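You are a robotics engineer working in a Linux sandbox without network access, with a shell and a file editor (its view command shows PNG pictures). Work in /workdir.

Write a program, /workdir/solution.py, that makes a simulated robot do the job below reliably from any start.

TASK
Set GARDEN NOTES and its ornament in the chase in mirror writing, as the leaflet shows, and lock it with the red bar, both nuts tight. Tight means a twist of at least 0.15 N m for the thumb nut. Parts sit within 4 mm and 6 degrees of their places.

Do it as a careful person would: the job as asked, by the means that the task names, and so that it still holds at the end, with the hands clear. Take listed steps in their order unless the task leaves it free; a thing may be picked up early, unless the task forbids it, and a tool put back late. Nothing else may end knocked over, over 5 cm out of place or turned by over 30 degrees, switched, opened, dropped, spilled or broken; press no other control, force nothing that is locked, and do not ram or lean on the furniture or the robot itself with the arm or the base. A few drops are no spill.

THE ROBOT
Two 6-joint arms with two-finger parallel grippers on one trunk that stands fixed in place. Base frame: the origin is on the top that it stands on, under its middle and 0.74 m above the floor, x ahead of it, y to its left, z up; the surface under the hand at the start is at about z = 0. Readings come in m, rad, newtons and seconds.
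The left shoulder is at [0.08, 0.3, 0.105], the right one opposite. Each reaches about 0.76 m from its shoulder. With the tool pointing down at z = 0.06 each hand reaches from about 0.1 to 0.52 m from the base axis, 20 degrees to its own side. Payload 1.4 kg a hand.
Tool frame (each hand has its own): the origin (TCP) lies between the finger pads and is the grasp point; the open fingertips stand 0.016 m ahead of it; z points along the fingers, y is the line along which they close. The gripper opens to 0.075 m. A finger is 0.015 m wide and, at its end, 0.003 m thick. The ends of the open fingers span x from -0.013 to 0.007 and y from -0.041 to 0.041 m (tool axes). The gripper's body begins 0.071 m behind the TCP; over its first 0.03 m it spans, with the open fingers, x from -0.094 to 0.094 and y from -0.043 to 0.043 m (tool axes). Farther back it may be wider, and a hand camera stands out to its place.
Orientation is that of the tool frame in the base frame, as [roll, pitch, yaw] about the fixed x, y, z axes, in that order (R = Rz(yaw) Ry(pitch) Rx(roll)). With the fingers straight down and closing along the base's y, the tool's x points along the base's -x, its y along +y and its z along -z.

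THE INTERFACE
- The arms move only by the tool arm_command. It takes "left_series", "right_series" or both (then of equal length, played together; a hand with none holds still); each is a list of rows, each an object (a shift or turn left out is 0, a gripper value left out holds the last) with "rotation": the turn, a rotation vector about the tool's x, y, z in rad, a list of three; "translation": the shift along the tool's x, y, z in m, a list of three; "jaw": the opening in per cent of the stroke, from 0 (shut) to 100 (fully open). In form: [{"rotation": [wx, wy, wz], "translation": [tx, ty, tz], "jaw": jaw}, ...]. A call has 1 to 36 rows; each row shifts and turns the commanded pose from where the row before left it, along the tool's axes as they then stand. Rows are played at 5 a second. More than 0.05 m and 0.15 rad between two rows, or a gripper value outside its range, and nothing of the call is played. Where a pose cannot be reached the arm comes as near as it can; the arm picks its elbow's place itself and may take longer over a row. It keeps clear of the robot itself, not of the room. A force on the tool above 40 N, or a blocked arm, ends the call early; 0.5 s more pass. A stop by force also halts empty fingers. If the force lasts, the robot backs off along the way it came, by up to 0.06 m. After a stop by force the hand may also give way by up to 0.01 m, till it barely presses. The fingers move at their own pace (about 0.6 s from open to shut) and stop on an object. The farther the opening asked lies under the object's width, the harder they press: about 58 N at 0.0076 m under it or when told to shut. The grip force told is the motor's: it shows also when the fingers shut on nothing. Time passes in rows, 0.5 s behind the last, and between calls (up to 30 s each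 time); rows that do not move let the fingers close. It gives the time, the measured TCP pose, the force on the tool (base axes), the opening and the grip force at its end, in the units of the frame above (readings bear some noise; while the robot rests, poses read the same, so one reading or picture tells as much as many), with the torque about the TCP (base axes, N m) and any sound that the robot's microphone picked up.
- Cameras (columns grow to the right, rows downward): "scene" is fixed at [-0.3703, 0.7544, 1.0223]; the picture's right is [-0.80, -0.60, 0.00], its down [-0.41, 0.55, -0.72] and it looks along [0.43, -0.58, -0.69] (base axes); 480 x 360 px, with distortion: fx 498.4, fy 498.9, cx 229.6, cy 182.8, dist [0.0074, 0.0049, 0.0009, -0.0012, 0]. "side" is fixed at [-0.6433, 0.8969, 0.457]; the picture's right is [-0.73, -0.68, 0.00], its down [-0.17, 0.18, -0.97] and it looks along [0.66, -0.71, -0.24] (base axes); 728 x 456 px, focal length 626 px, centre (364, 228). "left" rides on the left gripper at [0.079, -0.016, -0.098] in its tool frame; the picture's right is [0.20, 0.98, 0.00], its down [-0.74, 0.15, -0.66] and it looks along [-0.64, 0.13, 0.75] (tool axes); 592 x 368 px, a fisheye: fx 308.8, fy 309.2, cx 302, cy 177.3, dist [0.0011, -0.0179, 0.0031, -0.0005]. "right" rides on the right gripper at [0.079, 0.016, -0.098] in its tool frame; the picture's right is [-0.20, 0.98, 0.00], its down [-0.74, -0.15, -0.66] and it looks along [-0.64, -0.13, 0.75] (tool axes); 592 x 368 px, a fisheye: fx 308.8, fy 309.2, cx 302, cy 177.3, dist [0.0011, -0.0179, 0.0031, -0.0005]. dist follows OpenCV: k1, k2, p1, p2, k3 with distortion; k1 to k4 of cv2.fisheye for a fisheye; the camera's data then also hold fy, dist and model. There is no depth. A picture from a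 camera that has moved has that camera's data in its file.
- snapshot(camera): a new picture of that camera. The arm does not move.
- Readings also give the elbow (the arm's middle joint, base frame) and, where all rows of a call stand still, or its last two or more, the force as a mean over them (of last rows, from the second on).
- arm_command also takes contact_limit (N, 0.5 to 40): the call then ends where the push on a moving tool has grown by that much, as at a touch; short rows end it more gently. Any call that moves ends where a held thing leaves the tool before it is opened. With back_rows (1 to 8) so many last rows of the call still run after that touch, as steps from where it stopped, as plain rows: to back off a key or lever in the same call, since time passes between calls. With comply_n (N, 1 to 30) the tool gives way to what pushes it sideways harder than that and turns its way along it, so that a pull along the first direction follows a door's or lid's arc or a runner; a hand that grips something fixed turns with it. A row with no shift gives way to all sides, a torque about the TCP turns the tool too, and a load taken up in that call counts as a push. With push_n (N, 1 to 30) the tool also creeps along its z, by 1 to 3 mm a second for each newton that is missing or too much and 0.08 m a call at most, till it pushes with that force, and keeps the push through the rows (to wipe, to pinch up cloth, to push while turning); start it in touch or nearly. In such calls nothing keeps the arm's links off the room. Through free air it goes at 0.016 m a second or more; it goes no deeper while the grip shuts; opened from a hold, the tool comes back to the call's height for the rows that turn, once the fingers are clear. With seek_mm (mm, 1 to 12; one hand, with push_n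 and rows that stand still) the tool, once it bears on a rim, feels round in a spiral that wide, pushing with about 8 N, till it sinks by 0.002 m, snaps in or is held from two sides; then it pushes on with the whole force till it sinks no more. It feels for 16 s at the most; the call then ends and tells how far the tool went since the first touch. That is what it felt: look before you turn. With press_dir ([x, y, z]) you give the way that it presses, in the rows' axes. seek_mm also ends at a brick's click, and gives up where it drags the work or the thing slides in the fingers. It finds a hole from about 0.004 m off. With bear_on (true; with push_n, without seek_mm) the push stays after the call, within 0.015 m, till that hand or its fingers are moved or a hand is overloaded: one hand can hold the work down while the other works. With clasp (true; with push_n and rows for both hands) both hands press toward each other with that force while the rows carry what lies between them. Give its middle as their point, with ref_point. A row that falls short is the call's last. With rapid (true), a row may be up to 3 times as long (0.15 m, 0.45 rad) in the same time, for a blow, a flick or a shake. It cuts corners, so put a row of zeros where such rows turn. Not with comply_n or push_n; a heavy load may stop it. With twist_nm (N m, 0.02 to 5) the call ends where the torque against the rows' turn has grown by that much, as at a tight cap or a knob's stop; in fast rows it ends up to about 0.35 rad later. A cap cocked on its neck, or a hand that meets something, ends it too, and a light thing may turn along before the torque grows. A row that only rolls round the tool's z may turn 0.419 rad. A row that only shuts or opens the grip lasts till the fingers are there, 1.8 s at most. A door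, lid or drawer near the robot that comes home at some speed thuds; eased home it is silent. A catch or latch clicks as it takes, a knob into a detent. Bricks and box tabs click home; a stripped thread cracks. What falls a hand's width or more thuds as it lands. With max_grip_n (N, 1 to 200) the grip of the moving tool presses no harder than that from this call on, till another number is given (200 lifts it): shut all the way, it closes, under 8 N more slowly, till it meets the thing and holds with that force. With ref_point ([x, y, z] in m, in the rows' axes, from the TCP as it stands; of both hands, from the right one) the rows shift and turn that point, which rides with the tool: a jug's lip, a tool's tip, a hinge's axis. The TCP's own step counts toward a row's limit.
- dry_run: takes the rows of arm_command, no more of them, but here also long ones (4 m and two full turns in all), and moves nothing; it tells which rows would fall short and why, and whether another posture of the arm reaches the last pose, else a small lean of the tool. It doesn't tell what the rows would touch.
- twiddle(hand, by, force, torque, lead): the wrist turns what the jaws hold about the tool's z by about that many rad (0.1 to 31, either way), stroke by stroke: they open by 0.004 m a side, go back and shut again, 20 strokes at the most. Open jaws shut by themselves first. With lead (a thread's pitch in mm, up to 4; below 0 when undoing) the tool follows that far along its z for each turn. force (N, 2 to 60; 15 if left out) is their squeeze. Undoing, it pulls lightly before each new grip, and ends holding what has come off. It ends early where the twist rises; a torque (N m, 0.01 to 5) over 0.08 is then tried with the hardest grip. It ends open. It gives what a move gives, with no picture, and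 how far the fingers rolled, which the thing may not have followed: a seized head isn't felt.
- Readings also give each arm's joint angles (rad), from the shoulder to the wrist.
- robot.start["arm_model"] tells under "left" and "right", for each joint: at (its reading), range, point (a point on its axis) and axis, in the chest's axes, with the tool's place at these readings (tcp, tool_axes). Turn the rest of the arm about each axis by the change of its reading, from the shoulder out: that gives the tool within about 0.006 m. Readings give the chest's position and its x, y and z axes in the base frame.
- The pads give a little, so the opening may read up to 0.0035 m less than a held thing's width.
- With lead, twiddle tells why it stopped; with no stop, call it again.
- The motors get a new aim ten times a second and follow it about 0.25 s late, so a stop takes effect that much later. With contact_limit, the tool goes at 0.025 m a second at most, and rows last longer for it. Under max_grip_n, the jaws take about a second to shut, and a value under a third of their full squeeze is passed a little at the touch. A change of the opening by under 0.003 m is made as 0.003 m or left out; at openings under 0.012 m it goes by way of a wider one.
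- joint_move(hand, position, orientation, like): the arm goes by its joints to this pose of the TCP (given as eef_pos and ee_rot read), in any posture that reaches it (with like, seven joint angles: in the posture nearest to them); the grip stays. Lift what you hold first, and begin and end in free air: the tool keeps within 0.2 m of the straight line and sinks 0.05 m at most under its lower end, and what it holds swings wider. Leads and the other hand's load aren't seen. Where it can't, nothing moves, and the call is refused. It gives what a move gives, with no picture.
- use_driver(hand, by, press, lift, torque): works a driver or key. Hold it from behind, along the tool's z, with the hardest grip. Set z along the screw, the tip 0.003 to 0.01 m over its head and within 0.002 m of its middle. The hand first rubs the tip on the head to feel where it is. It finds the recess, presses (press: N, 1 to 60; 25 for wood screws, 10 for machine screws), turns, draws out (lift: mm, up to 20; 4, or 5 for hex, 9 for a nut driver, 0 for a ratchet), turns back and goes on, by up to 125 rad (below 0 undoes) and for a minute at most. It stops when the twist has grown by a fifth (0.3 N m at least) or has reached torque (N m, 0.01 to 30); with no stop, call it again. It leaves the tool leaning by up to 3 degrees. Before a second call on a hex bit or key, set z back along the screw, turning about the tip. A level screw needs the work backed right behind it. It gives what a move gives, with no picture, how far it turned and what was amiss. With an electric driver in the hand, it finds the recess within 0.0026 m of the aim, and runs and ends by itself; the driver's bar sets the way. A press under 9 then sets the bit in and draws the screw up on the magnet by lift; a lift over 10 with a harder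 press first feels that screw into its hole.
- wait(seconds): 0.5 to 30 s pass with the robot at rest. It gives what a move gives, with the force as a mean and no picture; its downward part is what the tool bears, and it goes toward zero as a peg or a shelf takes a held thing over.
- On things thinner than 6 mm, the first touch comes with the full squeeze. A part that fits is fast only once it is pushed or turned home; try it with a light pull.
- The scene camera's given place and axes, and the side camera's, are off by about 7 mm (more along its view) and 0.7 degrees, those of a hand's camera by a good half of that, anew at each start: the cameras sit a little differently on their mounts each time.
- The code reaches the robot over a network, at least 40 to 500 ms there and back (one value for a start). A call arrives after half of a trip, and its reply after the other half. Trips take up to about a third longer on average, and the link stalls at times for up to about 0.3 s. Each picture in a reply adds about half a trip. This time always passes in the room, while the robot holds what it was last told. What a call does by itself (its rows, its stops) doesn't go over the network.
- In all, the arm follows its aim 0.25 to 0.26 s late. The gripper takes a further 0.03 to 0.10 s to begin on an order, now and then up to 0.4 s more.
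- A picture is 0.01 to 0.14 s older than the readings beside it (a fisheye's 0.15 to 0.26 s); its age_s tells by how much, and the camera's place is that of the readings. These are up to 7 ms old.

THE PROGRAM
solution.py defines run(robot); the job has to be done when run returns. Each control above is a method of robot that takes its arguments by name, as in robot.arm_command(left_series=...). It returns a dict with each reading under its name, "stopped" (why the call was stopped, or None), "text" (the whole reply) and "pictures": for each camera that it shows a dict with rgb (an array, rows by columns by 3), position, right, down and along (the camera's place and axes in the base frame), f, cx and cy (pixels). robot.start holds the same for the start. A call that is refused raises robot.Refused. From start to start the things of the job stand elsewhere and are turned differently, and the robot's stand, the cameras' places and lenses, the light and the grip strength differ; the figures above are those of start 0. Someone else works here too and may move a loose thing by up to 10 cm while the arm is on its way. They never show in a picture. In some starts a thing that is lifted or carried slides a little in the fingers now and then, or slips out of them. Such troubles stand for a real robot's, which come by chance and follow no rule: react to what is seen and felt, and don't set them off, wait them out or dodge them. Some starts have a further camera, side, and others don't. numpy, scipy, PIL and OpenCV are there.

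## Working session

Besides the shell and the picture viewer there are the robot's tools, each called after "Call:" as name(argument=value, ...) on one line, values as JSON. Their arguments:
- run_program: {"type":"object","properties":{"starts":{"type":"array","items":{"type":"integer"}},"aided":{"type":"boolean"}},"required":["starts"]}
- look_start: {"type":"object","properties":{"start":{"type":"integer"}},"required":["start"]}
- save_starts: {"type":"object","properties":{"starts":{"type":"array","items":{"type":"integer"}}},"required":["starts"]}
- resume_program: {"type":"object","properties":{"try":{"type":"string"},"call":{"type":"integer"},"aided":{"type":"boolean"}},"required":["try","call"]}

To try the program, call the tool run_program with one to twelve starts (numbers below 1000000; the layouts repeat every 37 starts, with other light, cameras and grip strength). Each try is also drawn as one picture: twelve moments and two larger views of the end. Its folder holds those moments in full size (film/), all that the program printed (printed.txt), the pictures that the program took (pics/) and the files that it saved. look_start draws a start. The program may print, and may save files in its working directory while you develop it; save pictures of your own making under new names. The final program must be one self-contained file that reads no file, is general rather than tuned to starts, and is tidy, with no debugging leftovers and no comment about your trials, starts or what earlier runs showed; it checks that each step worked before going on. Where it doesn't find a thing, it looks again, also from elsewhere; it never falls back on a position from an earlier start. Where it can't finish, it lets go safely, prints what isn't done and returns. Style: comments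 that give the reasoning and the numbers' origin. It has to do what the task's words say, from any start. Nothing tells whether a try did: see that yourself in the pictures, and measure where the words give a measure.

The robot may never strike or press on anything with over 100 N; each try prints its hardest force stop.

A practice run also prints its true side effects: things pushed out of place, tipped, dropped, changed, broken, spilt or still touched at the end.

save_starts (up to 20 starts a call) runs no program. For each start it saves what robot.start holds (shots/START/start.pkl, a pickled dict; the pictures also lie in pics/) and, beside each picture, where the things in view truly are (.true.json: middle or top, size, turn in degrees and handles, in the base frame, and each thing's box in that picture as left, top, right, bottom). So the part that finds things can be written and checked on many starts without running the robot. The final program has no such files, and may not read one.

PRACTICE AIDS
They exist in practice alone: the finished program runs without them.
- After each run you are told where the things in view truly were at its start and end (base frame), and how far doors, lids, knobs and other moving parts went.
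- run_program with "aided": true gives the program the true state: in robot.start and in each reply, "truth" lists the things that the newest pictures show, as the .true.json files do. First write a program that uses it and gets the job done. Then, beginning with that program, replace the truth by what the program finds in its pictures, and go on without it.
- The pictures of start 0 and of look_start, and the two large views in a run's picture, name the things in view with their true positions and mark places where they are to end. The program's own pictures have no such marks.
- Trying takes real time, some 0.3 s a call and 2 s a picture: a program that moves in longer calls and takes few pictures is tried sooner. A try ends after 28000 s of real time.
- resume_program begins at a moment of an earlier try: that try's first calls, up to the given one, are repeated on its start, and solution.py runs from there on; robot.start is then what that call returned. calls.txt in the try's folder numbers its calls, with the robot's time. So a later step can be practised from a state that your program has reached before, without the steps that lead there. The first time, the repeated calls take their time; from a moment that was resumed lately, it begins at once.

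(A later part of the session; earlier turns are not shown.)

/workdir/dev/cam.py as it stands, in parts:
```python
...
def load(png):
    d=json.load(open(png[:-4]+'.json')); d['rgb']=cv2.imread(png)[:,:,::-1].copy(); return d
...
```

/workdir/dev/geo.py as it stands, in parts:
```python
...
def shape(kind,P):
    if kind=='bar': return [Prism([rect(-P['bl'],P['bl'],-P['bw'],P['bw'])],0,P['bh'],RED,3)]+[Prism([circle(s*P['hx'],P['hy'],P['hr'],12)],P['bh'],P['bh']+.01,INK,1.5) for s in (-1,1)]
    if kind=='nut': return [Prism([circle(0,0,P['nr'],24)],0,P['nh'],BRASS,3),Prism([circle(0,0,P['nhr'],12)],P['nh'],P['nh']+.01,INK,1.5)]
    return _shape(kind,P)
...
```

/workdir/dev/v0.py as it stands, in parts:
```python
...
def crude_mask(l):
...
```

View /tmp/m1.png

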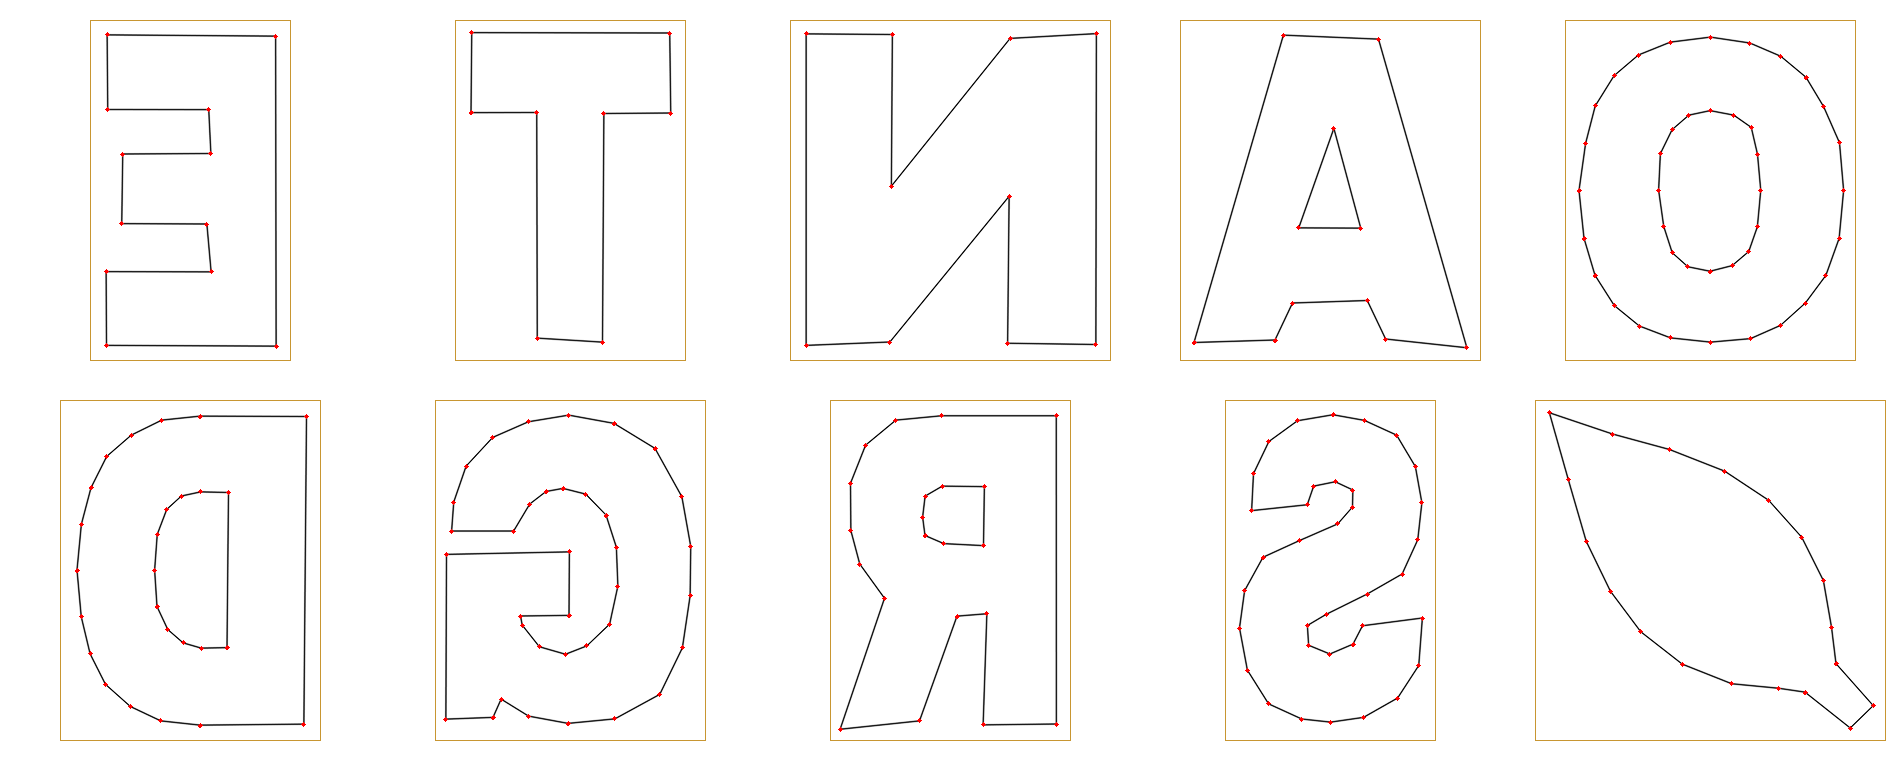

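```bash
mkdir -p /workdir/src; cd /workdir; cat > src/a_head.py <<'E'
"""Set GARDEN NOTES and its leaf in the chase in mirror writing and lock it with the red bar.

The hands lie centimetres and degrees from where they are read, while a row of type has 2 mm of play.
So every hand picture is matched against models of the parts, and one filter learns from it both where
the parts are and how each arm errs. The last millimetre is left to the walls and the neighbours.

Lengths are in m and angles in rad, except in tables marked mm. A pose is a 4 x 4 matrix.
"""
import itertools

import cv2
import numpy as np
from scipy.spatial.transform import Rotation

MM = 1e-3
DEG = np.pi / 180
X, Y, Z = range(3)


class Trouble(Exception):
    """A step has not worked."""


# ---------------------------------------------------------------- poses

def shift(x=0.0, y=0.0, z=0.0):
    pose = np.eye(4)
    pose[:3, 3] = x, y, z
    return pose


def turn(axis, angle):
    pose = np.eye(4)
    i, j = (axis + 1) % 3, (axis + 2) % 3
    pose[i, i] = pose[j, j] = np.cos(angle)
    pose[j, i] = np.sin(angle)
    pose[i, j] = -pose[j, i]
    return pose


def pose_of(step):
    """The pose for a shift and a rotation vector."""
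    pose = shift(*step[:3])
    pose[:3, :3] = cv2.Rodrigues(np.array(step[3:], float))[0]
    return pose


def step_of(pose):
    """The shift and the rotation vector of a pose."""
    return np.r_[pose[:3, 3], Rotation.from_matrix(pose[:3, :3]).as_rotvec()]


def inverse(pose):
    back = np.eye(4)
    back[:3, :3] = pose[:3, :3].T
    back[:3, 3] = -pose[:3, 3] @ pose[:3, :3]
    return back


def apply(pose, points):
    return points @ pose[:3, :3].T + pose[:3, 3]


def yaw_of(pose):
    return np.arctan2(pose[1, 0], pose[0, 0])


def wrap(angle, period=2 * np.pi):
    return (angle + period / 2) % period - period / 2


def length(vectors):
    return np.linalg.norm(vectors, axis=-1)


E
python3 - <<'E'
import pickle,numpy as np,textwrap
L,P=pickle.load(open('/workdir/keep/boot3.pkl','rb'))
def glyph_text(G):
    out="GLYPHS = {\n"
    for k,loops in G.items():
        t=' | '.join(' '.join('%g,%g'%(round(x,1)+0,round(y,1)+0) for x,y in l) for l in loops)
        lines=textwrap.wrap(t,98);k='leaf' if k=='*' else k;pad=' '*(len(k)+8)
        out+=f'    "{k}": '+('\n'+pad).join('"%s%s"'%(l,' ' if i<len(lines)-1 else '') for i,l in enumerate(lines))+',\n'
    return out+"}\n"
open('/workdir/src/b_glyphs.py','w').write("# ---------------------------------------------------------------- the parts (mm, measured in hand pictures)\n\n# Outlines of the raised faces as seen from above, x right and y to the head: anticlockwise, holes after a bar.\n"+glyph_text(P['G']))
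E
cat > src/c_parts.py <<'E'
WIDTH = dict(N=32, E=20, D=26, R=24, A=30, G=27, leaf=35, S=21, T=23, O=29)
BLOCK_LENGTH, BLOCK_BODY, BLOCK_TOP = 34, 20.4, 23.3
STICK_LENGTH, STICK_WIDTH, STICK_TOP = 160, 21, 12.5
BAR_WIDTH, BAR_TOP, BAR_HOLE = 24, 9.5, 3.4
NUT_RADIUS, NUT_TOP, NUT_HOLE = 11.2, 11.5, 2.7
# The chase, from its middle: outer half sizes, inner faces of the side and head walls, where the side walls end.
CHASE_X, CHASE_Y, SIDE, HEAD, WALL_END = 91, 85.2, 80.9, 75.1, -56
FLOOR, WALL_TOP = 6.5, 16.6
STUD_X, STUD_Y, STUD_RADIUS, STUD_TOP = 55, -69, 3, 27

TABLE, WOOD, INK, STICK, RED, BRASS, PLATE, WALL, HOLE, OTHER = range(10)

# Pictures are balanced so that the table is grey. For each pair of materials (inside an outline, outside it),
# the mix of R, G, B that is higher inside. Mixes of colour, not of brightness, are blind to shadows and gloss.
YELLOWER, BRIGHTER, REDDER = np.array([3, 0, -2.1]), np.array([0.5, 0.5, 0.5]), np.array([1, -1.8, 0.3])
CONTRAST = np.zeros((10, 10, 3))
CONTRAST[np.ix_((INK, PLATE, WALL), (TABLE, WOOD, STICK))] = -YELLOWER
CONTRAST[np.ix_((WOOD, STICK, BRASS), (PLATE, WALL))] = YELLOWER
CONTRAST[np.ix_((INK, WALL), (PLATE,))] = -BRIGHTER
CONTRAST[STICK, TABLE] = 3.3, -3.7, 0
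CONTRAST[RED, (TABLE, PLATE)] = REDDER
CONTRAST[RED, STICK] = 0.5, -2.5, 1.5
CONTRAST[BRASS, TABLE] = 0.5, 0.8, -1.8
CONTRAST[BRASS, RED] = 0, 1.8, -1.5
CONTRAST[HOLE, (RED, BRASS)] = -1.5, 0, 0


def rectangle(x0, x1, y0, y1):
    return np.array([(x1, y1), (x0, y1), (x0, y0), (x1, y0)], float)


def circle(x, y, radius, corners=20):
    angles = np.arange(corners) * 2 * np.pi / corners
    return np.c_[x + radius * np.cos(angles), y + radius * np.sin(angles)]


class Prism:
    """An upright solid of one material, given in mm, with a point every so often along its outline."""

    def __init__(self, loops, foot, top, material, spacing):
        self.loops, self.material = loops, material
        starts = np.vstack(loops)
        sides = np.vstack([np.roll(loop, -1, 0) for loop in loops]) - starts
        self.low, self.high = np.r_[starts.min(0), foot] * MM, np.r_[starts.max(0), top] * MM
        self.plan = None
        if len(starts) > 4:
            self.plan = np.zeros(np.ceil(np.ptp(starts, axis=0) * 5)[::-1].astype(int) + 2, np.uint8)
            cv2.fillPoly(self.plan, [np.int32((loop - starts.min(0)) * 80) for loop in loops], 1, shift=4)
        counts = np.ceil(length(sides) / spacing).astype(int)
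        self.side = np.repeat(np.arange(len(starts)), counts)
        self.share = np.concatenate([(np.arange(n) + 0.5) / n for n in counts])
        self.outline = (starts[self.side] + sides[self.side] * self.share[:, None]) * MM
        self.tangent = (sides / length(sides)[:, None])[self.side]

    def silhouette(self, eye):
        """Outline points and tangents: at the foot where the side faces the eye, else at the top."""
        facing = ((eye[:2] - self.outline) * self.tangent[:, ::-1]) @ [1, -1] > 0
        height = np.where(facing, self.low[Z], self.high[Z])
        return np.c_[self.outline, height], np.c_[self.tangent, 0 * height]

    def hit(self, eye, rays):
        """How far each ray runs till it meets the prism."""
        a, b = (self.low - eye) / rays, (self.high - eye) / rays
        enter, leave = np.minimum(a, b).max(1), np.maximum(a, b).min(1)
        reach = np.where((0 < enter) & (enter < leave), enter, np.inf)
        k = np.flatnonzero(reach < np.inf)
        if self.plan is not None and len(k):
            steps = np.linspace(enter[k], leave[k], 7).T
            cells = np.rint((eye[:2] + steps[..., None] * rays[k, None, :2] - self.low[:2]) * 5000).astype(int)
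            reach[k] = np.where(self.plan[cells[..., 1], cells[..., 0]], steps, np.inf).min(1)
        return reach


def make_shapes():
    shapes = {}
    for kind, width in WIDTH.items():
        loops = [np.array([p.split(",") for p in loop.split()], float) for loop in GLYPHS[kind].split("|")]
        body = rectangle(-width / 2, width / 2, -BLOCK_LENGTH / 2, BLOCK_LENGTH / 2)
        shapes[kind] = [Prism([body], 0, BLOCK_BODY, WOOD, 3), Prism(loops, BLOCK_BODY, BLOCK_TOP, INK, 1.5)]
    half = STICK_LENGTH / 2
    shapes["stick"] = [Prism([rectangle(-half, half, -STICK_WIDTH / 2, STICK_WIDTH / 2)], 0, STICK_TOP, STICK, 3)]
    shapes["bar"] = [Prism([rectangle(-half, half, -BAR_WIDTH / 2, BAR_WIDTH / 2)], 0, BAR_TOP, RED, 3)]
    shapes["bar"] += [Prism([circle(x, 0, BAR_HOLE, 12)], BAR_TOP, BAR_TOP + 0.01, HOLE, 3) for x in (-STUD_X, STUD_X)]
    shapes["nut"] = [Prism([circle(0, 0, NUT_RADIUS, 28)], 0, NUT_TOP, BRASS, 3),
                     Prism([circle(0, 0, NUT_HOLE, 12)], NUT_TOP, NUT_TOP + 0.01, HOLE, 3)]
    walls = [(-CHASE_X, -SIDE, WALL_END, CHASE_Y), (SIDE, CHASE_X, WALL_END, CHASE_Y), (-SIDE, SIDE, HEAD, CHASE_Y)]
    shapes["chase"] = [Prism([rectangle(-CHASE_X, CHASE_X, -CHASE_Y, CHASE_Y)], 0, FLOOR, PLATE, 4)]
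    shapes["chase"] += [Prism([rectangle(*wall)], FLOOR, WALL_TOP, WALL, 4) for wall in walls]
    return shapes


SHAPES = make_shapes()
# The turn after which a part is the same again.
PERIOD = {kind: np.pi if kind in ("N", "O", "stick", "bar") else 2 * np.pi for kind in SHAPES}
PERIOD["nut"] = DEG


E
cat > src/d_kin.py <<'E'
# ---------------------------------------------------------------- the arms (from robot.start["arm_model"])

AXES = Z, Y, Y, Y, X, Z
LINKS = [shift(0.02, 0, 0), shift(0, 0, 0.264), shift(-0.06, 0, 0.245), shift(0, 0, 0.074), shift(),
         shift(0.044, 0, 0.1663)]
LOWEST = np.array([-2.58, -1.535, 0.035, -1.535, -1.535, -2.059])
HIGHEST = np.array([2.58, 2.059, 3.054, 1.535, 1.535, 2.059])
DOWN = turn(Y, np.pi)

# A finger as cross-sections (mm, fitted to its outline in the hand pictures): z, x from and to, y from and to,
# with y counted from the pad.
FINGER = np.array([[16, 0.2, 5.3, 0.3, 0.3], [15.6, -4.5, 6.7, 0.2, 2.7], [1.8, -16.7, 6.7, 0.1, 5.1],
                   [-12, -29.3, 6.8, 0.9, 7.5], [-21.7, -38, 7, 1.5, 11.4], [-43.7, -57.6, 7, 2.8, 20.6],
                   [-54, -56.6, 7, 2.4, 24.8]]) * MM
TIP = 0.016
STROKE = 0.075


def chain(joints):
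    """The frames of the six joints and of the tool, from the arm's foot."""
    frames = [np.eye(4)]
    for axis, angle, link in zip(AXES, joints, LINKS):
        frames.append(frames[-1] @ turn(axis, angle) @ link)
    return frames


def solve_joints(tool):
    """The joint angles for a tool pose from the arm's foot, elbow up; None beyond the arm's length."""
    wrist = tool[:3, 3] - tool[:3, :3] @ LINKS[5][:3, 3]
    heading = np.arctan2(wrist[Y], wrist[X])
    m = turn(Z, -heading) @ tool
    pitch = np.arctan2(m[0, 2], m[2, 2]) % (2 * np.pi)
    out = np.hypot(wrist[X], wrist[Y]) - LINKS[0][X, 3] - LINKS[3][Z, 3] * np.sin(pitch)
    up = wrist[Z] - LINKS[3][Z, 3] * np.cos(pitch)
    upper, fore, crook = LINKS[1][Z, 3], length(LINKS[2][:3, 3]), np.arctan2(-LINKS[2][X, 3], LINKS[2][Z, 3])
    cosine = (out ** 2 + up ** 2 - upper ** 2 - fore ** 2) / (2 * upper * fore)
    if abs(cosine) > 1:
        return None
    bend = np.arccos(cosine)
    shoulder = np.arctan2(out, up) - np.arctan2(fore * np.sin(bend), upper + fore * cosine)
    return np.array([heading, shoulder, bend + crook, pitch - shoulder - bend - crook,
                     -np.arcsin(np.clip(m[1, 2], -1, 1)), np.arctan2(m[1, 0], m[1, 1])])


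def weight_torques(frames):
    """The torques of the links' weights; rough masses will do, as each joint's give is learnt."""
    points = np.array([frame[:3, 3] for frame in frames])
    middles, masses = (points[1:-1] + points[2:]) / 2, np.array([1.5, 1.0, 0.5, 0.4, 0.75])
    torques = np.zeros(6)
    for j in range(1, 6):
        lever = masses[j - 1:] @ (middles[j - 1:] - points[j])
        torques[j] = 9.81 * (lever[X] * frames[j][Y, AXES[j]] - lever[Y] * frames[j][X, AXES[j]])
    return torques


def finger_corners(width):
    """Both fingers' cross-sections in the tool frame: finger, section, corner, xyz."""
    z, x0, x1, y0, y1 = FINGER.T
    return np.array([np.stack([np.c_[x, side * (width / 2 + y), z] for x, y in ((x0, y0), (x1, y0), (x1, y1), (x0, y1))], 1)
                     for side in (-1, 1)])


class ArmModel:
    """Where an arm's hand truly is, for what its motors read."""

    # The errors and how large each may be. The task gives 2 to 6 degrees and some millimetres in all. The slack is
    # what the rest can't explain, and holds only near the posture where it was seen. Blur shifts edges (pixels).
    OFFSET, GIVE, FOOT, TOOL, SLACK, BLUR = slice(0, 6), slice(6, 12), slice(12, 18), slice(18, 24), slice(24, 30), 30
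    SPREAD = np.r_[[0.02] * 3, [0.04] * 3, [0.005] * 3, [0.02] * 3, [0.01] * 5, 0.001,
                   [0.002] * 3, [0.007] * 3, [0.001] * 3, [0.005] * 3, 0.2]

    def __init__(self, name):
        self.name, self.sign = name, 1 if name == "right" else -1
        self.foot = shift(0.06, -0.3 * self.sign, 0.105)
        self.errors = np.zeros(len(self.SPREAD))
        # The camera's nominal place and axes, as the task gives them; the fingers' outline corrects them.
        along = np.array([-0.643, -0.133 * self.sign, 0.754])
        right = np.array([-0.203 * self.sign, 0.979, 0])
        self.mount = shift(0.0787, 0.0162 * self.sign, -0.0981)
        self.mount[:3, :3] = Rotation.from_matrix(np.c_[right, np.cross(along, right), along]).as_matrix()
        self.joints, self.width, self.seen_at = np.zeros(6), STROKE, np.zeros(6)

    def read(self, reply):
        angles = reply[self.name + "_joint angles"]
        self.joints = np.array([self.sign * angles[0], angles[1], angles[3], angles[4],
                                self.sign * (angles[5] - np.pi / 2), self.sign * angles[6]])
        self.width = reply[self.name + "_gripper_width"]

    def nudge(self, step):
        self.errors = self.errors + step

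    def tool_at(self, joints, errors=None):
        e = self.errors if errors is None else errors
        true = joints + e[self.OFFSET] + e[self.GIVE] * weight_torques(chain(joints))
        return self.foot @ pose_of(e[self.FOOT]) @ chain(true)[-1] @ pose_of(e[self.TOOL] + e[self.SLACK])

    def joints_for(self, tool, margin=0.0):
        """What the motors must read for a true tool pose; None if out of reach or within margin of a limit."""
        e = self.errors
        true = solve_joints(inverse(self.foot @ pose_of(e[self.FOOT])) @ tool @ inverse(pose_of(e[self.TOOL] + e[self.SLACK])))
        if true is None:
            return None
        joints = true - e[self.OFFSET]
        joints = joints - e[self.GIVE] * weight_torques(chain(joints))
        return joints if np.all((LOWEST + margin < joints) & (joints < HIGHEST - margin)) else None

    @property
    def pose(self):
        return self.tool_at(self.joints)

    def sensitivity(self):
        """How the tool moves, in its own frame, with each error."""
        back = inverse(self.pose)
        return np.array([step_of(back @ self.tool_at(self.joints, self.errors + 1e-5 * e)) * 1e5
                         for e in np.eye(len(self.errors))]).T

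    def balls(self, joints):
        """The arm as balls (x, y, z, radius): foot, links, the gripper's body, camera and fingers."""
        points = np.array([frame[:3, 3] for frame in chain(joints + self.errors[self.OFFSET])]) + self.foot[:3, 3]
        links = [np.linspace(a, b, 6) for a, b in ((points[0] * [1, 1, 0.2], points[1]), points[1:3], points[2:4])]
        hand = np.array([(-44, 0, -166, 45), (-44, 0, -115, 45), (-60, 0, -85, 45), (0, 0, -85, 45), (50, 0, -95, 40),
                         (85, 16 * self.sign, -110, 30), (-25, 30, -50, 35), (-25, -30, -50, 35), (-5, 0, -15, 30)]) * MM
        return np.vstack([np.c_[np.vstack(links), np.full(18, 0.05)],
                          np.c_[apply(self.tool_at(joints), hand[:, :3]), hand[:, 3]]])


E
cat > src/e_view.py <<'E'
# ---------------------------------------------------------------- pictures

class View:
    """One picture of a hand's camera."""

    def __init__(self, picture):
        self.focal, self.centre = np.array([picture["f"], picture["fy"]]), np.array([picture["cx"], picture["cy"]])
        self.distortion = np.r_[np.array(picture["dist"])[::-1], 1]
        # The table's colour is the commonest near that of pale wood; dividing by it removes the colour cast.
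        rgb = picture["rgb"].astype(np.float32)
        colours = rgb[::4, ::4].reshape(-1, 3) + 1
        colours = colours[colours[:, 1] > 50]
        ratios, table = colours / colours[:, 1:2], np.array([1.21, 1, 0.72])
        for window in (0.1, 0.05, 0.04):
            near = np.abs(ratios - table).max(1) < window
            if near.sum() > 300:
                table = np.median(ratios[near], 0)
        self.rgb = rgb / table.astype(np.float32)
        self.hidden = np.zeros(rgb.shape[:2], np.uint8)
        self.camera = np.eye(4)
        self.blurred = {}

    def project(self, points):
        """Pixels of points in the camera's frame, by the fisheye model."""
        off_axis = np.hypot(points[..., X], points[..., Y]) + 1e-12
        angle = np.arctan2(off_axis, points[..., Z])
        bent = angle * np.polyval(self.distortion, np.minimum(angle, 1.4) ** 2)
        return self.centre + self.focal * points[..., :2] * (bent / off_axis)[..., None]

    def rays(self, pixels):
        flat = (pixels - self.centre) / self.focal
        angle = bent = length(flat) + 1e-12
        for _ in range(4):
            angle = bent / np.polyval(self.distortion, angle ** 2)
        return np.concatenate([flat * (np.sin(angle) / bent)[..., None], np.cos(angle)[..., None]], -1)

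    def slopes(self, points, normals):
        """Pixels that the points move along the normals for each metre along the camera's axes."""
        here = self.project(points)
        return np.stack([((self.project(points + 1e-6 * e) - here) * normals).sum(1) for e in np.eye(3)], 1) * 1e6

    def edge_pixels(self, points, tangents):
        """Pixels and outward normals of outline points in the camera's frame."""
        pixels = self.project(points)
        along = self.project(points + 1e-5 * tangents) - pixels
        return pixels, along[:, ::-1] * [-1, 1] / (length(along)[:, None] + 1e-12)

    @staticmethod
    def pick(image, pixels, outside=0):
        pixels = np.float32(pixels)
        values = cv2.remap(image, pixels.reshape(len(pixels), -1, 2), None, cv2.INTER_LINEAR, borderValue=[outside] * 3)
        return values.reshape(pixels.shape[:-1] + image.shape[2:])

    def finger_mask(self, mount, width, scale=1):
        mask = np.zeros(np.array(self.hidden.shape) * scale, np.uint8)
        for sections in finger_corners(width):
            for near, far in zip(sections, sections[1:]):
                rings = np.linspace(near, far, 3)
                rings = np.concatenate([rings, (rings + np.roll(rings, 1, 1)) / 2], 1)
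                pixels = (self.project(apply(inverse(mount), rings)) + 0.5) * scale - 0.5
                for half in (pixels[:2], pixels[1:]):
                    cv2.fillConvexPoly(mask, cv2.convexHull(np.int32(half.reshape(-1, 2) * 8)), 1, shift=3)
        return mask

    def hide_robot(self, arm, arms):
        """Mark the fingers, the gripper's body (the lowest rows), the arms and the lens's dark corners."""
        hidden = self.finger_mask(arm.mount, arm.width)
        rows, columns = np.indices(hidden.shape)
        hidden[(rows > 300) | (np.hypot(columns - self.centre[0], rows - self.centre[1]) > 295)] = 1
        balls = np.vstack([a.balls(a.joints)[:12 if a is arm else None] for a in arms])
        for point, radius in zip(apply(inverse(arm.pose @ arm.mount), balls[:, :3]), balls[:, 3]):
            if point[Z] > 0:
                size = self.focal[0] * np.arcsin(min(radius / length(point), 1))
                cv2.circle(hidden, tuple(int(v) for v in self.project(point)), int(size), 1, -1)
        self.hidden = cv2.dilate(hidden, np.ones((7, 7), np.uint8))

    def find_edges(self, pixels, normals, contrasts, reach):
        """Along each normal, within reach pixels: the offset of the best drop in contrast, and its steepness."""
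        blur = max(0.6, reach / 8)
        if blur not in self.blurred:
            self.blurred[blur] = cv2.GaussianBlur(self.rgb, (0, 0), blur)
        step = max(0.5, reach / 12)
        offsets = np.arange(-reach - 2 * step, reach + 2.01 * step, step)
        colours = self.pick(self.blurred[blur], pixels[:, None] + normals[:, None] * offsets[:, None])
        profile = (colours * contrasts[:, None]).sum(-1) / (colours.mean((1, 2))[:, None] + 10)
        drop = (profile[:, :-2] - profile[:, 2:]) / (2 * step) * max(1, blur)
        before, peak, after, offsets = drop[:, :-2], drop[:, 1:-1], drop[:, 2:], offsets[2:-2]
        steep = np.where((peak >= before) & (peak >= after), peak, 0)
        best = np.arange(len(pixels)), (steep * np.exp(-0.5 * (offsets / reach) ** 2)).argmax(1)
        fine = 0.5 * (before - after)[best] / np.minimum((before - 2 * peak + after)[best], -1e-9)
        return offsets[best[1]] + step * np.clip(fine, -0.5, 0.5), steep[best]


def edge_weights(offsets, steepness, reach):
    """Faint edges count less (a clear one drops by 0.12 a pixel), and so do those far from the model."""
    return np.clip(steepness / 0.12, 0, 1) / np.hypot(1, offsets / max(reach / 3, 0.7)) / max(1, reach / 2)


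def fit_mount(arm, views):
    """Correct the camera's place on the hand from the outline of the open fingers."""
    corners = finger_corners(STROKE)[:, :-1]
    starts = np.vstack([corners[:, :-1].reshape(-1, 3), corners[:, 0].reshape(-1, 3)])
    ends = np.vstack([corners[:, 1:].reshape(-1, 3), np.roll(corners[:, 0], 1, 1).reshape(-1, 3)])
    counts = np.ceil(length(ends - starts) / 0.0015).astype(int)
    points = np.vstack([a + np.outer(np.arange(n) + 0.5, b - a) / n for a, b, n in zip(starts, ends, counts) if n])
    tangents = np.repeat(ends - starts, counts, 0)
    spread, total, agree = np.r_[[0.0035] * 3, [0.005] * 3], np.zeros(6), 0
    for reach in (24, 24, 16, 12, 8, 5, 3, 2, 2):
        seen = apply(inverse(arm.mount), points)
        pixels, normals = views[0].edge_pixels(seen, tangents @ arm.mount[:3, :3])
        mask = views[0].finger_mask(arm.mount, STROKE, 4)
        covered = {d: View.pick(mask, (pixels + d * normals + 0.5) * 4 - 0.5) > 0 for d in (-3, -1, 1, 3)}
        k = (covered[1] != covered[-1]) & ~(covered[3] & covered[-3]) & (pixels[:, 1] < 300)
        seen, pixels, normals = seen[k], pixels[k], normals[k] * np.where(covered[1][k], -1, 1)[:, None]
        slopes = views[0].slopes(seen, normals)
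        rows = np.tile(-np.c_[slopes, np.cross(seen, slopes)], (len(views), 1))
        darker = np.tile([-1.2, -0.3, 0.5], (len(seen), 1))
        offsets, steepness = np.hstack([view.find_edges(pixels, normals, darker, reach) for view in views])
        weights = edge_weights(offsets, steepness, reach)
        rows *= weights[:, None]
        step = np.linalg.solve(rows.T @ rows + np.diag(spread ** -2), rows.T @ (offsets * weights) - total / spread ** 2)
        arm.mount, total = arm.mount @ pose_of(step), total + step
        agree = np.mean((np.abs(offsets) < 0.7) & (steepness > 0.05))
    return agree


E
cat > src/f_world.py <<'E'
# ---------------------------------------------------------------- tracking

def lying(place, angle):
    """The uncertainty of a part that lies flat."""
    return np.array([place, place, 0.0002, 0.003, 0.003, angle])


class Thing:
    """A part, with its pose in the frame of what carries it: the table (None), the chase or a hand."""

    def __init__(self, kind, local, parent=None):
        self.kind, self.local, self.parent = kind, local, parent
        self.shown, self.support = 0, 0.0

    @property
    def pose(self):
        return self.local if self.parent is None else self.parent.pose @ self.local

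    def nudge(self, step):
        self.local = self.local @ pose_of(step)

    @property
    def confirmed(self):
        """Did the last picture show enough of its outline, and where the model has it?"""
        return self.shown >= 12 and self.support > 0.45


def carry_over(pose):
    """Turns a small step of a frame into the step of another frame that is fixed to it at this pose."""
    back = pose[:3, :3].T
    return np.block([[back, back @ np.cross(pose[:3, 3], np.eye(3))], [np.zeros((3, 3)), back]])


def cast(things, poses, rays):
    """For rays from the camera, with the things' poses in its frame: reach, material and index of what is met."""
    reach, material, owner = np.full(len(rays), np.inf), np.full(len(rays), TABLE), np.full(len(rays), -1)
    for index, (thing, pose) in enumerate(zip(things, poses)):
        eye, local = inverse(pose)[:3, 3], rays @ pose[:3, :3] + 1e-12
        size = length(SHAPES[thing.kind][0].high) + 0.003
        k = np.flatnonzero(eye @ eye - (local @ eye) ** 2 < size ** 2)
        for prism in SHAPES[thing.kind] if len(k) else ():
            met = prism.hit(eye, local[k])
            nearer = met < reach[k]
            reach[k[nearer]], material[k[nearer]], owner[k[nearer]] = met[nearer], prism.material, index
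    return reach, material, owner


def visible_edges(view, things, poses):
    """The outline points that the picture should show with contrast: point, pixel, normal, owner, materials."""
    rows = []
    for index, (thing, pose) in enumerate(zip(things, poses)):
        for prism in SHAPES[thing.kind]:
            points, tangents = prism.silhouette(inverse(pose)[:3, 3])
            rows.append(np.c_[apply(pose, points), tangents @ pose[:3, :3].T, np.tile((index, prism.material), (len(points), 1))])
    rows = np.vstack(rows)
    pixels, normals = view.edge_pixels(rows[:, :3], rows[:, 3:6])
    k = (View.pick(view.hidden, pixels + 3 * normals, 1) == 0) & (View.pick(view.hidden, pixels - 3 * normals, 1) == 0)
    points, pixels, normals, (owner, inside) = rows[k, :3], pixels[k], normals[k], rows[k, 6:].astype(int).T
    probes = np.vstack([pixels + d * normals for d in (-1.5, 1.5)])
    reach, material, met = (a.reshape(2, -1) for a in cast(things, poses, view.rays(probes)))
    k = (met[0] == owner) & (material[0] == inside) & CONTRAST[inside, material[1]].any(1)
    k &= reach.min(0) > length(points) - 0.015
    return points[k], pixels[k], normals[k], owner[k], inside[k], material[1, k]


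class World:
    """A Kalman filter over both arms' errors and all parts' poses."""

    def __init__(self, arms):
        self.arms, self.things = list(arms), []
        self.covariance = np.diag(np.concatenate([arm.SPREAD for arm in arms]) ** 2)

    def span(self, node):
        size = len(ArmModel.SPREAD)
        if node in self.arms:
            return np.arange(size) + size * self.arms.index(node)
        return np.arange(6) + size * len(self.arms) + 6 * self.things.index(node)

    def add(self, thing, spread):
        self.things.append(thing)
        self.covariance = np.pad(self.covariance, (0, 6))
        self.loosen(thing, spread)

    def remove(self, thing):
        span = self.span(thing)
        self.covariance = np.delete(np.delete(self.covariance, span, 0), span, 1)
        self.things.remove(thing)

    def loosen(self, thing, spread):
        span = self.span(thing)
        self.covariance[span, span] += np.square(spread)

    def put(self, thing, parent, local, spread):
        """The thing now rides on parent, and only this is known of its pose."""
        self.remove(thing)
        thing.parent, thing.local = parent, local
        self.add(thing, spread)

    def age_slack(self, arm):
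        """The slack is forgotten over about 0.3 rad of joint travel, and in part by any move."""
        kept = 0.9 * np.exp(-length(arm.joints - arm.seen_at) / 0.3)
        span = self.span(arm)[arm.SLACK]
        arm.errors[arm.SLACK] *= kept
        self.covariance[span] *= kept
        self.covariance[:, span] *= kept
        self.covariance[span, span] += (1 - kept ** 2) * arm.SPREAD[arm.SLACK] ** 2
        arm.seen_at = arm.joints

    def poses_in(self, arm):
        back = inverse(arm.pose @ arm.mount)
        return [back @ thing.pose for thing in self.things]

    def rows(self, arm, sensitivity, poses, points, slopes, owner):
        """How the pixel measures of points on the things change with the filter's state."""
        rows = np.zeros((len(points), len(self.covariance)))
        for index in np.unique(owner):
            k, thing = np.flatnonzero(owner == index), self.things[index]
            local = slopes[k] @ poses[index][:3, :3]
            own = np.c_[local, np.cross(apply(inverse(poses[index]), points[k]), local)]
            rows[np.ix_(k, self.span(thing))] = own
            if thing.parent in self.things:
                rows[np.ix_(k, self.span(thing.parent))] = own @ carry_over(thing.local)
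            if thing.parent is not arm:
                rows[np.ix_(k, self.span(arm))] = -own @ carry_over(arm.mount @ poses[index]) @ sensitivity
        return rows

    def update(self, arm, view, reaches, sightings=()):
        """Fit arm and things to the picture's edges, from coarse to fine. Sightings (thing, point on it, pixel)
        only lead the fit near enough to begin."""
        view.hide_robot(arm, self.arms)
        if not self.things:
            return
        sensitivity, prior = arm.sensitivity(), np.linalg.inv(self.covariance)
        total, blur = np.zeros(len(prior)), self.span(arm)[arm.BLUR]

        def solve(rows, offsets, weights):
            rows = rows * weights[:, None]
            information = prior + rows.T @ rows
            step = np.linalg.solve(information, rows.T @ (offsets * weights) - prior @ total)
            total[:] += step
            for node in self.arms + self.things:
                node.nudge(step[self.span(node)])
            return information

        for tolerance in (30, 10, 4, 2) if sightings else ():
            poses = self.poses_in(arm)
            owner = np.repeat([self.things.index(thing) for thing, _, _ in sightings], 2)
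            points = np.array([apply(poses[i], point) for i, (_, point, _) in zip(owner[::2], sightings)])
            offsets = np.array([pixel for _, _, pixel in sightings]) - view.project(points)
            points = np.repeat(points, 2, 0)
            slopes = view.slopes(points, np.tile(np.eye(2), (len(sightings), 1)))
            solve(self.rows(arm, sensitivity, poses, points, slopes, owner), offsets.ravel(),
                  np.repeat(1 / np.hypot(1, length(offsets) / tolerance), 2))
        information = prior
        for last, reach in zip([False] * len(reaches) + [True], [*reaches, 2]):
            poses = self.poses_in(arm)
            points, pixels, normals, owner, inside, outside = visible_edges(view, self.things, poses)
            offsets = steepness = np.zeros(len(points))
            if len(points):
                offsets, steepness = view.find_edges(pixels, normals, CONTRAST[inside, outside], reach)
            # Blur lets the brighter side of an edge grow, by about 0.35 px on the dark faces of the type.
            inky = inside == INK
            offsets = offsets - inky * (arm.errors[arm.BLUR] - 0.35)
            weights = edge_weights(offsets, steepness, reach)
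            for index, thing in enumerate(self.things):
                own = owner == index
                thing.shown = own.sum()
                thing.support = np.sum(own & (np.abs(offsets) < 1) & (steepness > 0.04)) / max(thing.shown, 1)
                if last and not thing.confirmed:
                    weights[own] = 0
            rows = self.rows(arm, sensitivity, poses, points, view.slopes(points, normals), owner)
            rows[:, blur] = inky
            information = solve(rows, offsets, weights)
        covariance = np.linalg.inv(information)
        self.covariance = (covariance + covariance.T) / 2
        # Errors of the models are the same along an edge, so no picture may settle a part for good.
        for thing in self.things:
            if thing.confirmed:
                self.loosen(thing, [0.0002, 0.0002, 0, 0, 0, 0.0002 / length(SHAPES[thing.kind][0].high)])
        view.camera = arm.pose @ arm.mount


E
cat > dev/build.sh <<'E'
#!/bin/bash
# usage: build.sh [extra files appended]  -> solution.py
cd /workdir; cat src/*.py "$@" > solution.py
E
chmod +x dev/build.sh
cat > dev/S.py <<'E'
import glob,pickle,sys,time,os
os.environ.setdefault('OMP_NUM_THREADS','1');os.environ.setdefault('OPENBLAS_NUM_THREADS','1')
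for f in sorted(glob.glob('/workdir/src/*.py')): exec(compile(open(f).read(),f,'exec'))
np.set_printoptions(precision=1,suppress=True,linewidth=200)
KIND={'type chase':'chase','spacing stick':'stick','leaf block':'leaf','red clamp bar':'bar'}
def kind_of(t): return KIND.get(t['name']) or t['name'][7].upper()
def tpose(t): return shift(*t['centre'][:2],0)@turn(Z,t['yaw']*DEG)
def sheet(ims,n,f='/tmp/m1.png'):
    ims=list(ims)
    while len(ims)%n: ims.append(ims[0]*0)
    cv2.imwrite(f,np.vstack([np.hstack(ims[r:r+n]) for r in range(0,len(ims),n)])[:,:,::-1])
def overlay(rgb,view,things,poses,k=2,gam=1):
    im=cv2.resize((255*(rgb/255.)**gam).astype(np.uint8),None,fx=k,fy=k,interpolation=cv2.INTER_CUBIC)
    pt,px,n,own,i,o=visible_edges(view,things,poses)
    if len(px):
        off,g=view.find_edges(px,n,CONTRAST[i,o],2)
        for u,a,b in zip(px,off,g): cv2.circle(im,tuple(np.round((u*k+(k-1)/2)*4).astype(int)),3,(0,255,0) if abs(a)<1 and b>.04 else (0,0,255),-1,shift=2)
    return im
U6=np.r_[[1e3]*3,[57.3]*3]
E
cat > /tmp/a.py <<'E'
import sys;sys.path.insert(0,'/workdir/dev')
from S import *
F,M=pickle.load(open('/workdir/keep/fing.pkl','rb'))
for s in range(0,37,4):
    r=pickle.load(open(f'/workdir/shots/{s}/start.pkl','rb'))
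    for h in('left','right'):
        a=ArmModel(h);a.read(r);T=a.pose
        t=time.time();g=fit_mount(a,[View(r['pictures'][h])]);m=M['s%d'%s,h]
        print(s,h,(T[:3,3]-r[h+'_eef_pos'])*1e3,abs(a.joints_for(T)-a.joints).max()<1e-9,'%.2f'%g,(a.mount[:3,3]-m['p0']-m['v'][:3])*1e3,'%.2f'%(time.time()-t))
E
python3 /tmp/a.py
```

```text
0 left [ 0.  -0.2  0.2] True 0.98 [0. 0. 0.] 0.04
0 right [-0.2 -0.4 -0. ] True 0.97 [0.  0.1 0. ] 0.04
4 left [-0.2 -0.4  0.1] True 0.94 [0.2 0.1 0.2] 0.04
4 right [-0.3 -0.3 -0.5] True 0.96 [0.1 0.  0.1] 0.04
8 left [-0.5  0.1 -0.2] True 0.88 [0.1 0.2 0.1] 0.04
8 right [ 0.3 -0.2 -0.2] True 0.99 [0.  0.1 0.1] 0.04
12 left [-0.2  0.3  0.3] True 0.95 [ 0.1  0.1 -0. ] 0.04
12 right [ 0.2 -0.  -0. ] True 0.94 [-0.   0.1 -0. ] 0.04
16 left [-0.  -0.2  0.1] True 0.88 [ 0.  -0.1  0.1] 0.04
16 right [ 0.  -0.2 -0. ] True 0.94 [ 0.1 -0.   0.1] 0.04
20 left [ 0.  -0.3  0.1] True 0.93 [ 0.1 -0.1  0.1] 0.04
20 right [ 0.2 -0.6 -0.4] True 0.86 [ 0.2 -0.   0.2] 0.04
24 left [-0.2  0.2 -0.1] True 0.89 [ 0.1 -0.1  0.1] 0.04
24 right [-0.2 -0.3 -0.1] True 0.97 [0.1 0.1 0.1] 0.04
28 left [-0.   0.4  0.5] True 0.90 [ 0.1 -0.1  0.1] 0.04
28 right [-0.  -0.5  0.2] True 0.93 [ 0.2 -0.   0.1] 0.04
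32 left [ 0.2 -0.3 -0.3] True 0.92 [0.1 0.2 0.1] 0.04
32 right [ 0.3 -0.5 -0.1] True 0.96 [ 0.1 -0.2  0. ] 0.04
36 left [0.3 0.2 0.2] True 0.98 [ 0.1 -0.   0.1] 0.04
36 right [ 0.3 -0.4 -0.5] True 0.94 [0.1 0.  0.1] 0.04
```

```bash
cd /workdir; cat > src/g_find.py <<'E'
# ---------------------------------------------------------------- finding

def stencils(kind, cell, count, size):
    """Top views of a part at count turns, size mm wide, with cell mm to a pixel."""
    shade = {INK: 1, STICK: 1, RED: 1, BRASS: 1, PLATE: 0.6, WALL: -1}
    cells, found = int(size / cell) // 2 * 2 + 1, []
    for angle in np.arange(count) * PERIOD[kind] / count:
        image = np.zeros((cells * 4, cells * 4), np.float32)
        for prism in SHAPES[kind]:
            loops = [loop @ turn(Z, angle)[:2, :2].T * 4 / cell + cells * 2 - 0.5 for loop in prism.loops]
            cv2.fillPoly(image, [np.int32(loop * 8) for loop in loops], shade.get(prism.material, 0), shift=3)
        image = cv2.GaussianBlur(cv2.resize(image, (cells, cells), interpolation=cv2.INTER_AREA), (0, 0), 0.6)
        # Long parts are cut out with a margin of 12 mm, so that their neighbours don't count.
        x, y, wide, high = cv2.boundingRect(np.uint8(np.abs(image) > 0.3))
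        x, y = (max(0, min(a, cells - a - b) - int(12 / cell)) for a, b in ((x, wide), (y, high)))
        found.append((kind, angle, image[y:cells - y, x:cells - x]))
    return found


def inkiness(r, g, b):
    yellow = r - 0.7 * b
    around = cv2.morphologyEx(yellow, cv2.MORPH_CLOSE, np.ones((13, 13), np.uint8))
    return (around - yellow) / (np.abs(around) + 12)


def redness(r, g, b):
    return (r - g) / (r + g + 6)


def brassiness(r, g, b):
    return (g - b) / (g + b + 6) - np.abs(redness(r, g, b))


def coolness(r, g, b):
    return np.clip((b - r) / (b + r + 6) / 0.12, 0, 1) * np.clip(2 * g / np.median(g) - 1.5, -0.6, 0.5)


# For each family: the height (mm) and cell (mm) of the top view, its measure, the stencils, and the least and the
# greatest mean of the measure on the part.
FAMILIES = [
    (22, 1.5, inkiness, [s for kind in WIDTH for s in stencils(kind, 1.5, round(PERIOD[kind] / DEG / 10), 44)], 0.2, 2),
    (6, 2.5, redness, stencils("stick", 2.5, 45, 185), 0.06, 0.22),
    (5, 2.5, redness, stencils("bar", 2.5, 45, 185), 0.22, 1),
    (6, 1.5, brassiness, stencils("nut", 1.5, 1, 40), 0.1, 1),
    (10, 4, coolness, stencils("chase", 4, 60, 280), 0.1, 1),
]


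def top_view(view, height, cell, reach=0.36):
    """The picture laid on a level plane round the camera: colours, where they count, and the first cell's place."""
    eye = view.camera[:3, 3]
    steps = np.arange(-reach, reach, cell)
    points = np.stack([*np.meshgrid(steps + eye[X], steps + eye[Y]), np.full((len(steps),) * 2, height)], -1)
    pixels = view.project(apply(inverse(view.camera), points))
    # Beyond 55 degrees from the vertical, parts hide too much of themselves.
    good = (View.pick(view.hidden, pixels, 1) == 0) & (length(points - eye) * np.cos(55 * DEG) < eye[Z] - height)
    x, y, wide, high = cv2.boundingRect(np.uint8(good))
    window = slice(y, y + max(high, 1)), slice(x, x + max(wide, 1))
    return View.pick(view.rgb, pixels[window]), good[window], points[y, x]


def sight(view, kinds):
    """What looks like parts of these kinds, or their families: (likeness, kind, pose, height of the point seen)."""
    found = []
    for height, cell, measure, family, least, most in FAMILIES:
        if not any(kind in kinds for kind, _, _ in family):
            continue
        colours, good, origin = top_view(view, height * MM, cell * MM)
        if good.sum() < 100:
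            continue
        colours[~good] = np.median(colours[good, 1])
        image = np.float32(measure(*cv2.split(colours)) * good)
        # A faint grain keeps the correlation from finding shapes in blank areas.
        grainy = image + np.float32(np.indices(image.shape).sum(0) % 2 * least / 3)
        best, which = np.zeros(image.shape, np.float32), np.zeros(image.shape, int)
        for index, (_, _, stencil) in enumerate(family):
            pad = [(n // 2, n // 2) for n in stencil.shape]
            likeness = cv2.matchTemplate(np.pad(grainy, pad, "wrap" if False else "constant"), stencil, cv2.TM_CCOEFF_NORMED)
            which[likeness > best] = index
            best = np.maximum(best, likeness)
        apart = int(family[0][2].shape[0] * 0.5) * 2 + 1
        for row, column in np.argwhere((best > 0.55) & (best == cv2.dilate(best, np.ones((apart, apart), np.uint8)))):
            kind, angle, stencil = family[which[row, column]]
            patch = cv2.getRectSubPix(image, stencil.shape[::-1], (float(column), float(row)))
            if least < np.median(patch[stencil > 0.55]) < most:
                pose = shift(origin[X] + column * cell * MM, origin[Y] + row * cell * MM) @ turn(Z, angle)
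                found.append((best[row, column], kind, pose, height * MM))
    return sorted(found, key=lambda entry: -entry[0])


E
cat > dev/t_sight.py <<'E'
from S import *
L,P=pickle.load(open('/workdir/keep/boot3.pkl','rb'));import v0;worlds=pickle.load(open('/workdir/keep/worlds.pkl','rb'))
import collections;st=collections.Counter();ims=[];TP=collections.defaultdict(list);FP=collections.defaultdict(list);t0=time.time();n=0
for l in L[::2]:
    a=ArmModel(l['h']);a.read(l['r']);v=View(l['pic']);a.mount[:3,3]+=0;v.hide_robot(a,[a]);v.hidden|=v0.crude_mask(l)
    v.camera=a.pose@a.mount if len(sys.argv)>1 else np.block([[l['R'],l['p'][:,None]],[np.zeros(3),1]])
    true=np.block([[l['R'],l['p'][:,None]],[np.zeros(3),1]])
    if l['q']<.4: continue
    n+=1
    for sc,k,T,z in sight(v,SHAPES):
        px=v.project(apply(inverse(v.camera),apply(T,np.array([0,0,z]))));d=true[:3,:3]@v.rays(px);c=true[:3,3]+d*(z-true[2,3])/d[2]
        th=min(worlds[l['run']],key=lambda t:length(t.p[:2]-c[:2]));e=length(th.p[:2]-c[:2]);kk=th.kind.replace('*','leaf')
        da=wrap(yaw_of(T)-yaw_of(th.R),PERIOD[k] if k!='S' else np.pi)/DEG
        fam=k if k not in WIDTH else 'block'
        if e<.015 and kk==k and abs(da)<15: TP[fam].append((sc,e*1e3,abs(da)))
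        else: FP[fam].append((round(float(sc),2),k,kk if e<.02 else '-',round(da) if e<.02 else 0))
print(n,(time.time()-t0)/n)
np.set_printoptions(precision=2)
for f in TP: print(f,len(TP[f]),np.percentile(TP[f],[5,50,95],axis=0).T.ravel(),len(FP[f]),sorted(FP[f])[::-1][:14])
E
cd dev; python3 t_sight.py; python3 t_sight.py raw
```

```text
62 0.5587977786217967
block 113 [0.84 0.92 0.95 0.16 0.65 1.57 0.07 3.61 7.31] 478 [(0.97, 'leaf', 'leaf', 177), (0.9, 'leaf', 'leaf', 179), (0.88, 'leaf', 'leaf', -178), (0.87, 'leaf', '-', 0), (0.87, 'D', 'D', 17), (0.85, 'leaf', '-', 0), (0.85, 'A', 'N', 165), (0.84, 'leaf', 'leaf', 166), (0.84, 'leaf', 'leaf', 17), (0.84, 'leaf', 'S', -44), (0.84, 'leaf', 'R', 174), (0.84, 'leaf', '-', 0), (0.84, 'leaf', '-', 0), (0.84, 'leaf', '-', 0)]
stick 15 [0.69 0.83 0.93 0.75 2.03 8.61 0.45 1.51 3.21] 19 [(0.85, 'stick', '-', 0), (0.82, 'stick', 'bar', -2), (0.77, 'stick', '-', 0), (0.68, 'stick', 'stick', -2), (0.67, 'stick', '-', 0), (0.66, 'stick', 'bar', -2), (0.64, 'stick', '-', 0), (0.64, 'stick', '-', 0), (0.61, 'stick', '-', 0), (0.6, 'stick', '-', 0), (0.59, 'stick', '-', 0), (0.59, 'stick', '-', 0), (0.57, 'stick', '-', 0), (0.57, 'stick', '-', 0)]
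bar 9 [ 0.66  0.89  0.92  0.88  2.14 11.7   0.99  1.66  2.14] 10 [(0.93, 'bar', '-', 0), (0.93, 'bar', '-', 0), (0.72, 'bar', '-', 0), (0.7, 'bar', '-', 0), (0.67, 'bar', '-', 0), (0.67, 'bar', '-', 0), (0.61, 'bar', '-', 0), (0.6, 'bar', '-', 0), (0.58, 'bar', '-', 0), (0.56, 'bar', '-', 0)]
nut 27 [0.76 0.83 0.89 0.24 0.84 2.21 0.09 0.33 0.46] 7 [(0.87, 'nut', '-', 0), (0.81, 'nut', '-', 0), (0.68, 'nut', 'R', 0), (0.66, 'nut', 'N', 0), (0.63, 'nut', 'D', 0), (0.57, 'nut', 'O', 0), (0.57, 'nut', 'A', 0)]
chase 32 [0.63 0.73 0.85 0.47 1.81 4.2  0.02 0.09 4.19] 8 [(0.69, 'chase', '-', 0), (0.66, 'chase', '-', 0), (0.65, 'chase', '-', 0), (0.64, 'chase', '-', 0), (0.64, 'chase', '-', 0), (0.62, 'chase', '-', 0), (0.61, 'chase', '-', 0), (0.55, 'chase', '-', 0)]
62 0.5852131574384628
block 119 [0.82 0.91 0.95 0.15 0.69 1.56 0.06 3.86 8.24] 499 [(0.93, 'leaf', 'leaf', -173), (0.89, 'leaf', 'leaf', -178), (0.87, 'leaf', 'S', 125), (0.87, 'leaf', '-', 0), (0.87, 'leaf', '-', 0), (0.86, 'leaf', 'R', 164), (0.86, 'leaf', '-', 0), (0.85, 'leaf', '-', 0), (0.85, 'leaf', '-', 0), (0.84, 'leaf', 'leaf', -163), (0.84, 'leaf', '-', 0), (0.84, 'leaf', '-', 0), (0.84, 'T', '-', 0), (0.82, 'leaf', 'S', -44)]
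bar 8 [0.75 0.9  0.91 0.73 4.3  8.76 1.23 2.09 3.01] 10 [(0.92, 'bar', '-', 0), (0.9, 'bar', '-', 0), (0.72, 'bar', 'bar', -6), (0.72, 'bar', '-', 0), (0.68, 'bar', '-', 0), (0.67, 'bar', '-', 0), (0.6, 'bar', '-', 0), (0.59, 'bar', '-', 0), (0.57, 'bar', '-', 0), (0.56, 'bar', '-', 0)]
stick 17 [ 0.59  0.79  0.92  0.68  6.58 14.88  0.57  2.49  4.63] 21 [(0.81, 'stick', '-', 0), (0.79, 'stick', 'bar', -2), (0.79, 'stick', '-', 0), (0.77, 'stick', 'stick', 7), (0.68, 'stick', '-', 0), (0.67, 'stick', '-', 0), (0.66, 'stick', 'bar', -2), (0.66, 'stick', '-', 0), (0.65, 'stick', '-', 0), (0.64, 'stick', 'stick', 6), (0.62, 'stick', '-', 0), (0.61, 'stick', '-', 0), (0.6, 'stick', '-', 0), (0.6, 'stick', '-', 0)]
nut 26 [0.75 0.83 0.88 0.25 1.07 2.36 0.09 0.33 0.46] 6 [(0.86, 'nut', '-', 0), (0.81, 'nut', '-', 0), (0.67, 'nut', 'N', 0), (0.66, 'nut', 'R', 0), (0.57, 'nut', 'O', 0), (0.56, 'nut', 'A', 0)]
chase 29 [0.65 0.73 0.83 0.62 2.9  8.99 0.02 0.22 5.95] 11 [(0.65, 'chase', '-', 0), (0.65, 'chase', '-', 0), (0.63, 'chase', '-', 0), (0.63, 'chase', '-', 0), (0.62, 'chase', '-', 0), (0.61, 'chase', 'chase', -90), (0.61, 'chase', '-', 0), (0.61, 'chase', '-', 0), (0.6, 'chase', '-', 0), (0.58, 'chase', 'chase', 96), (0.56, 'chase', '-', 0)]
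```

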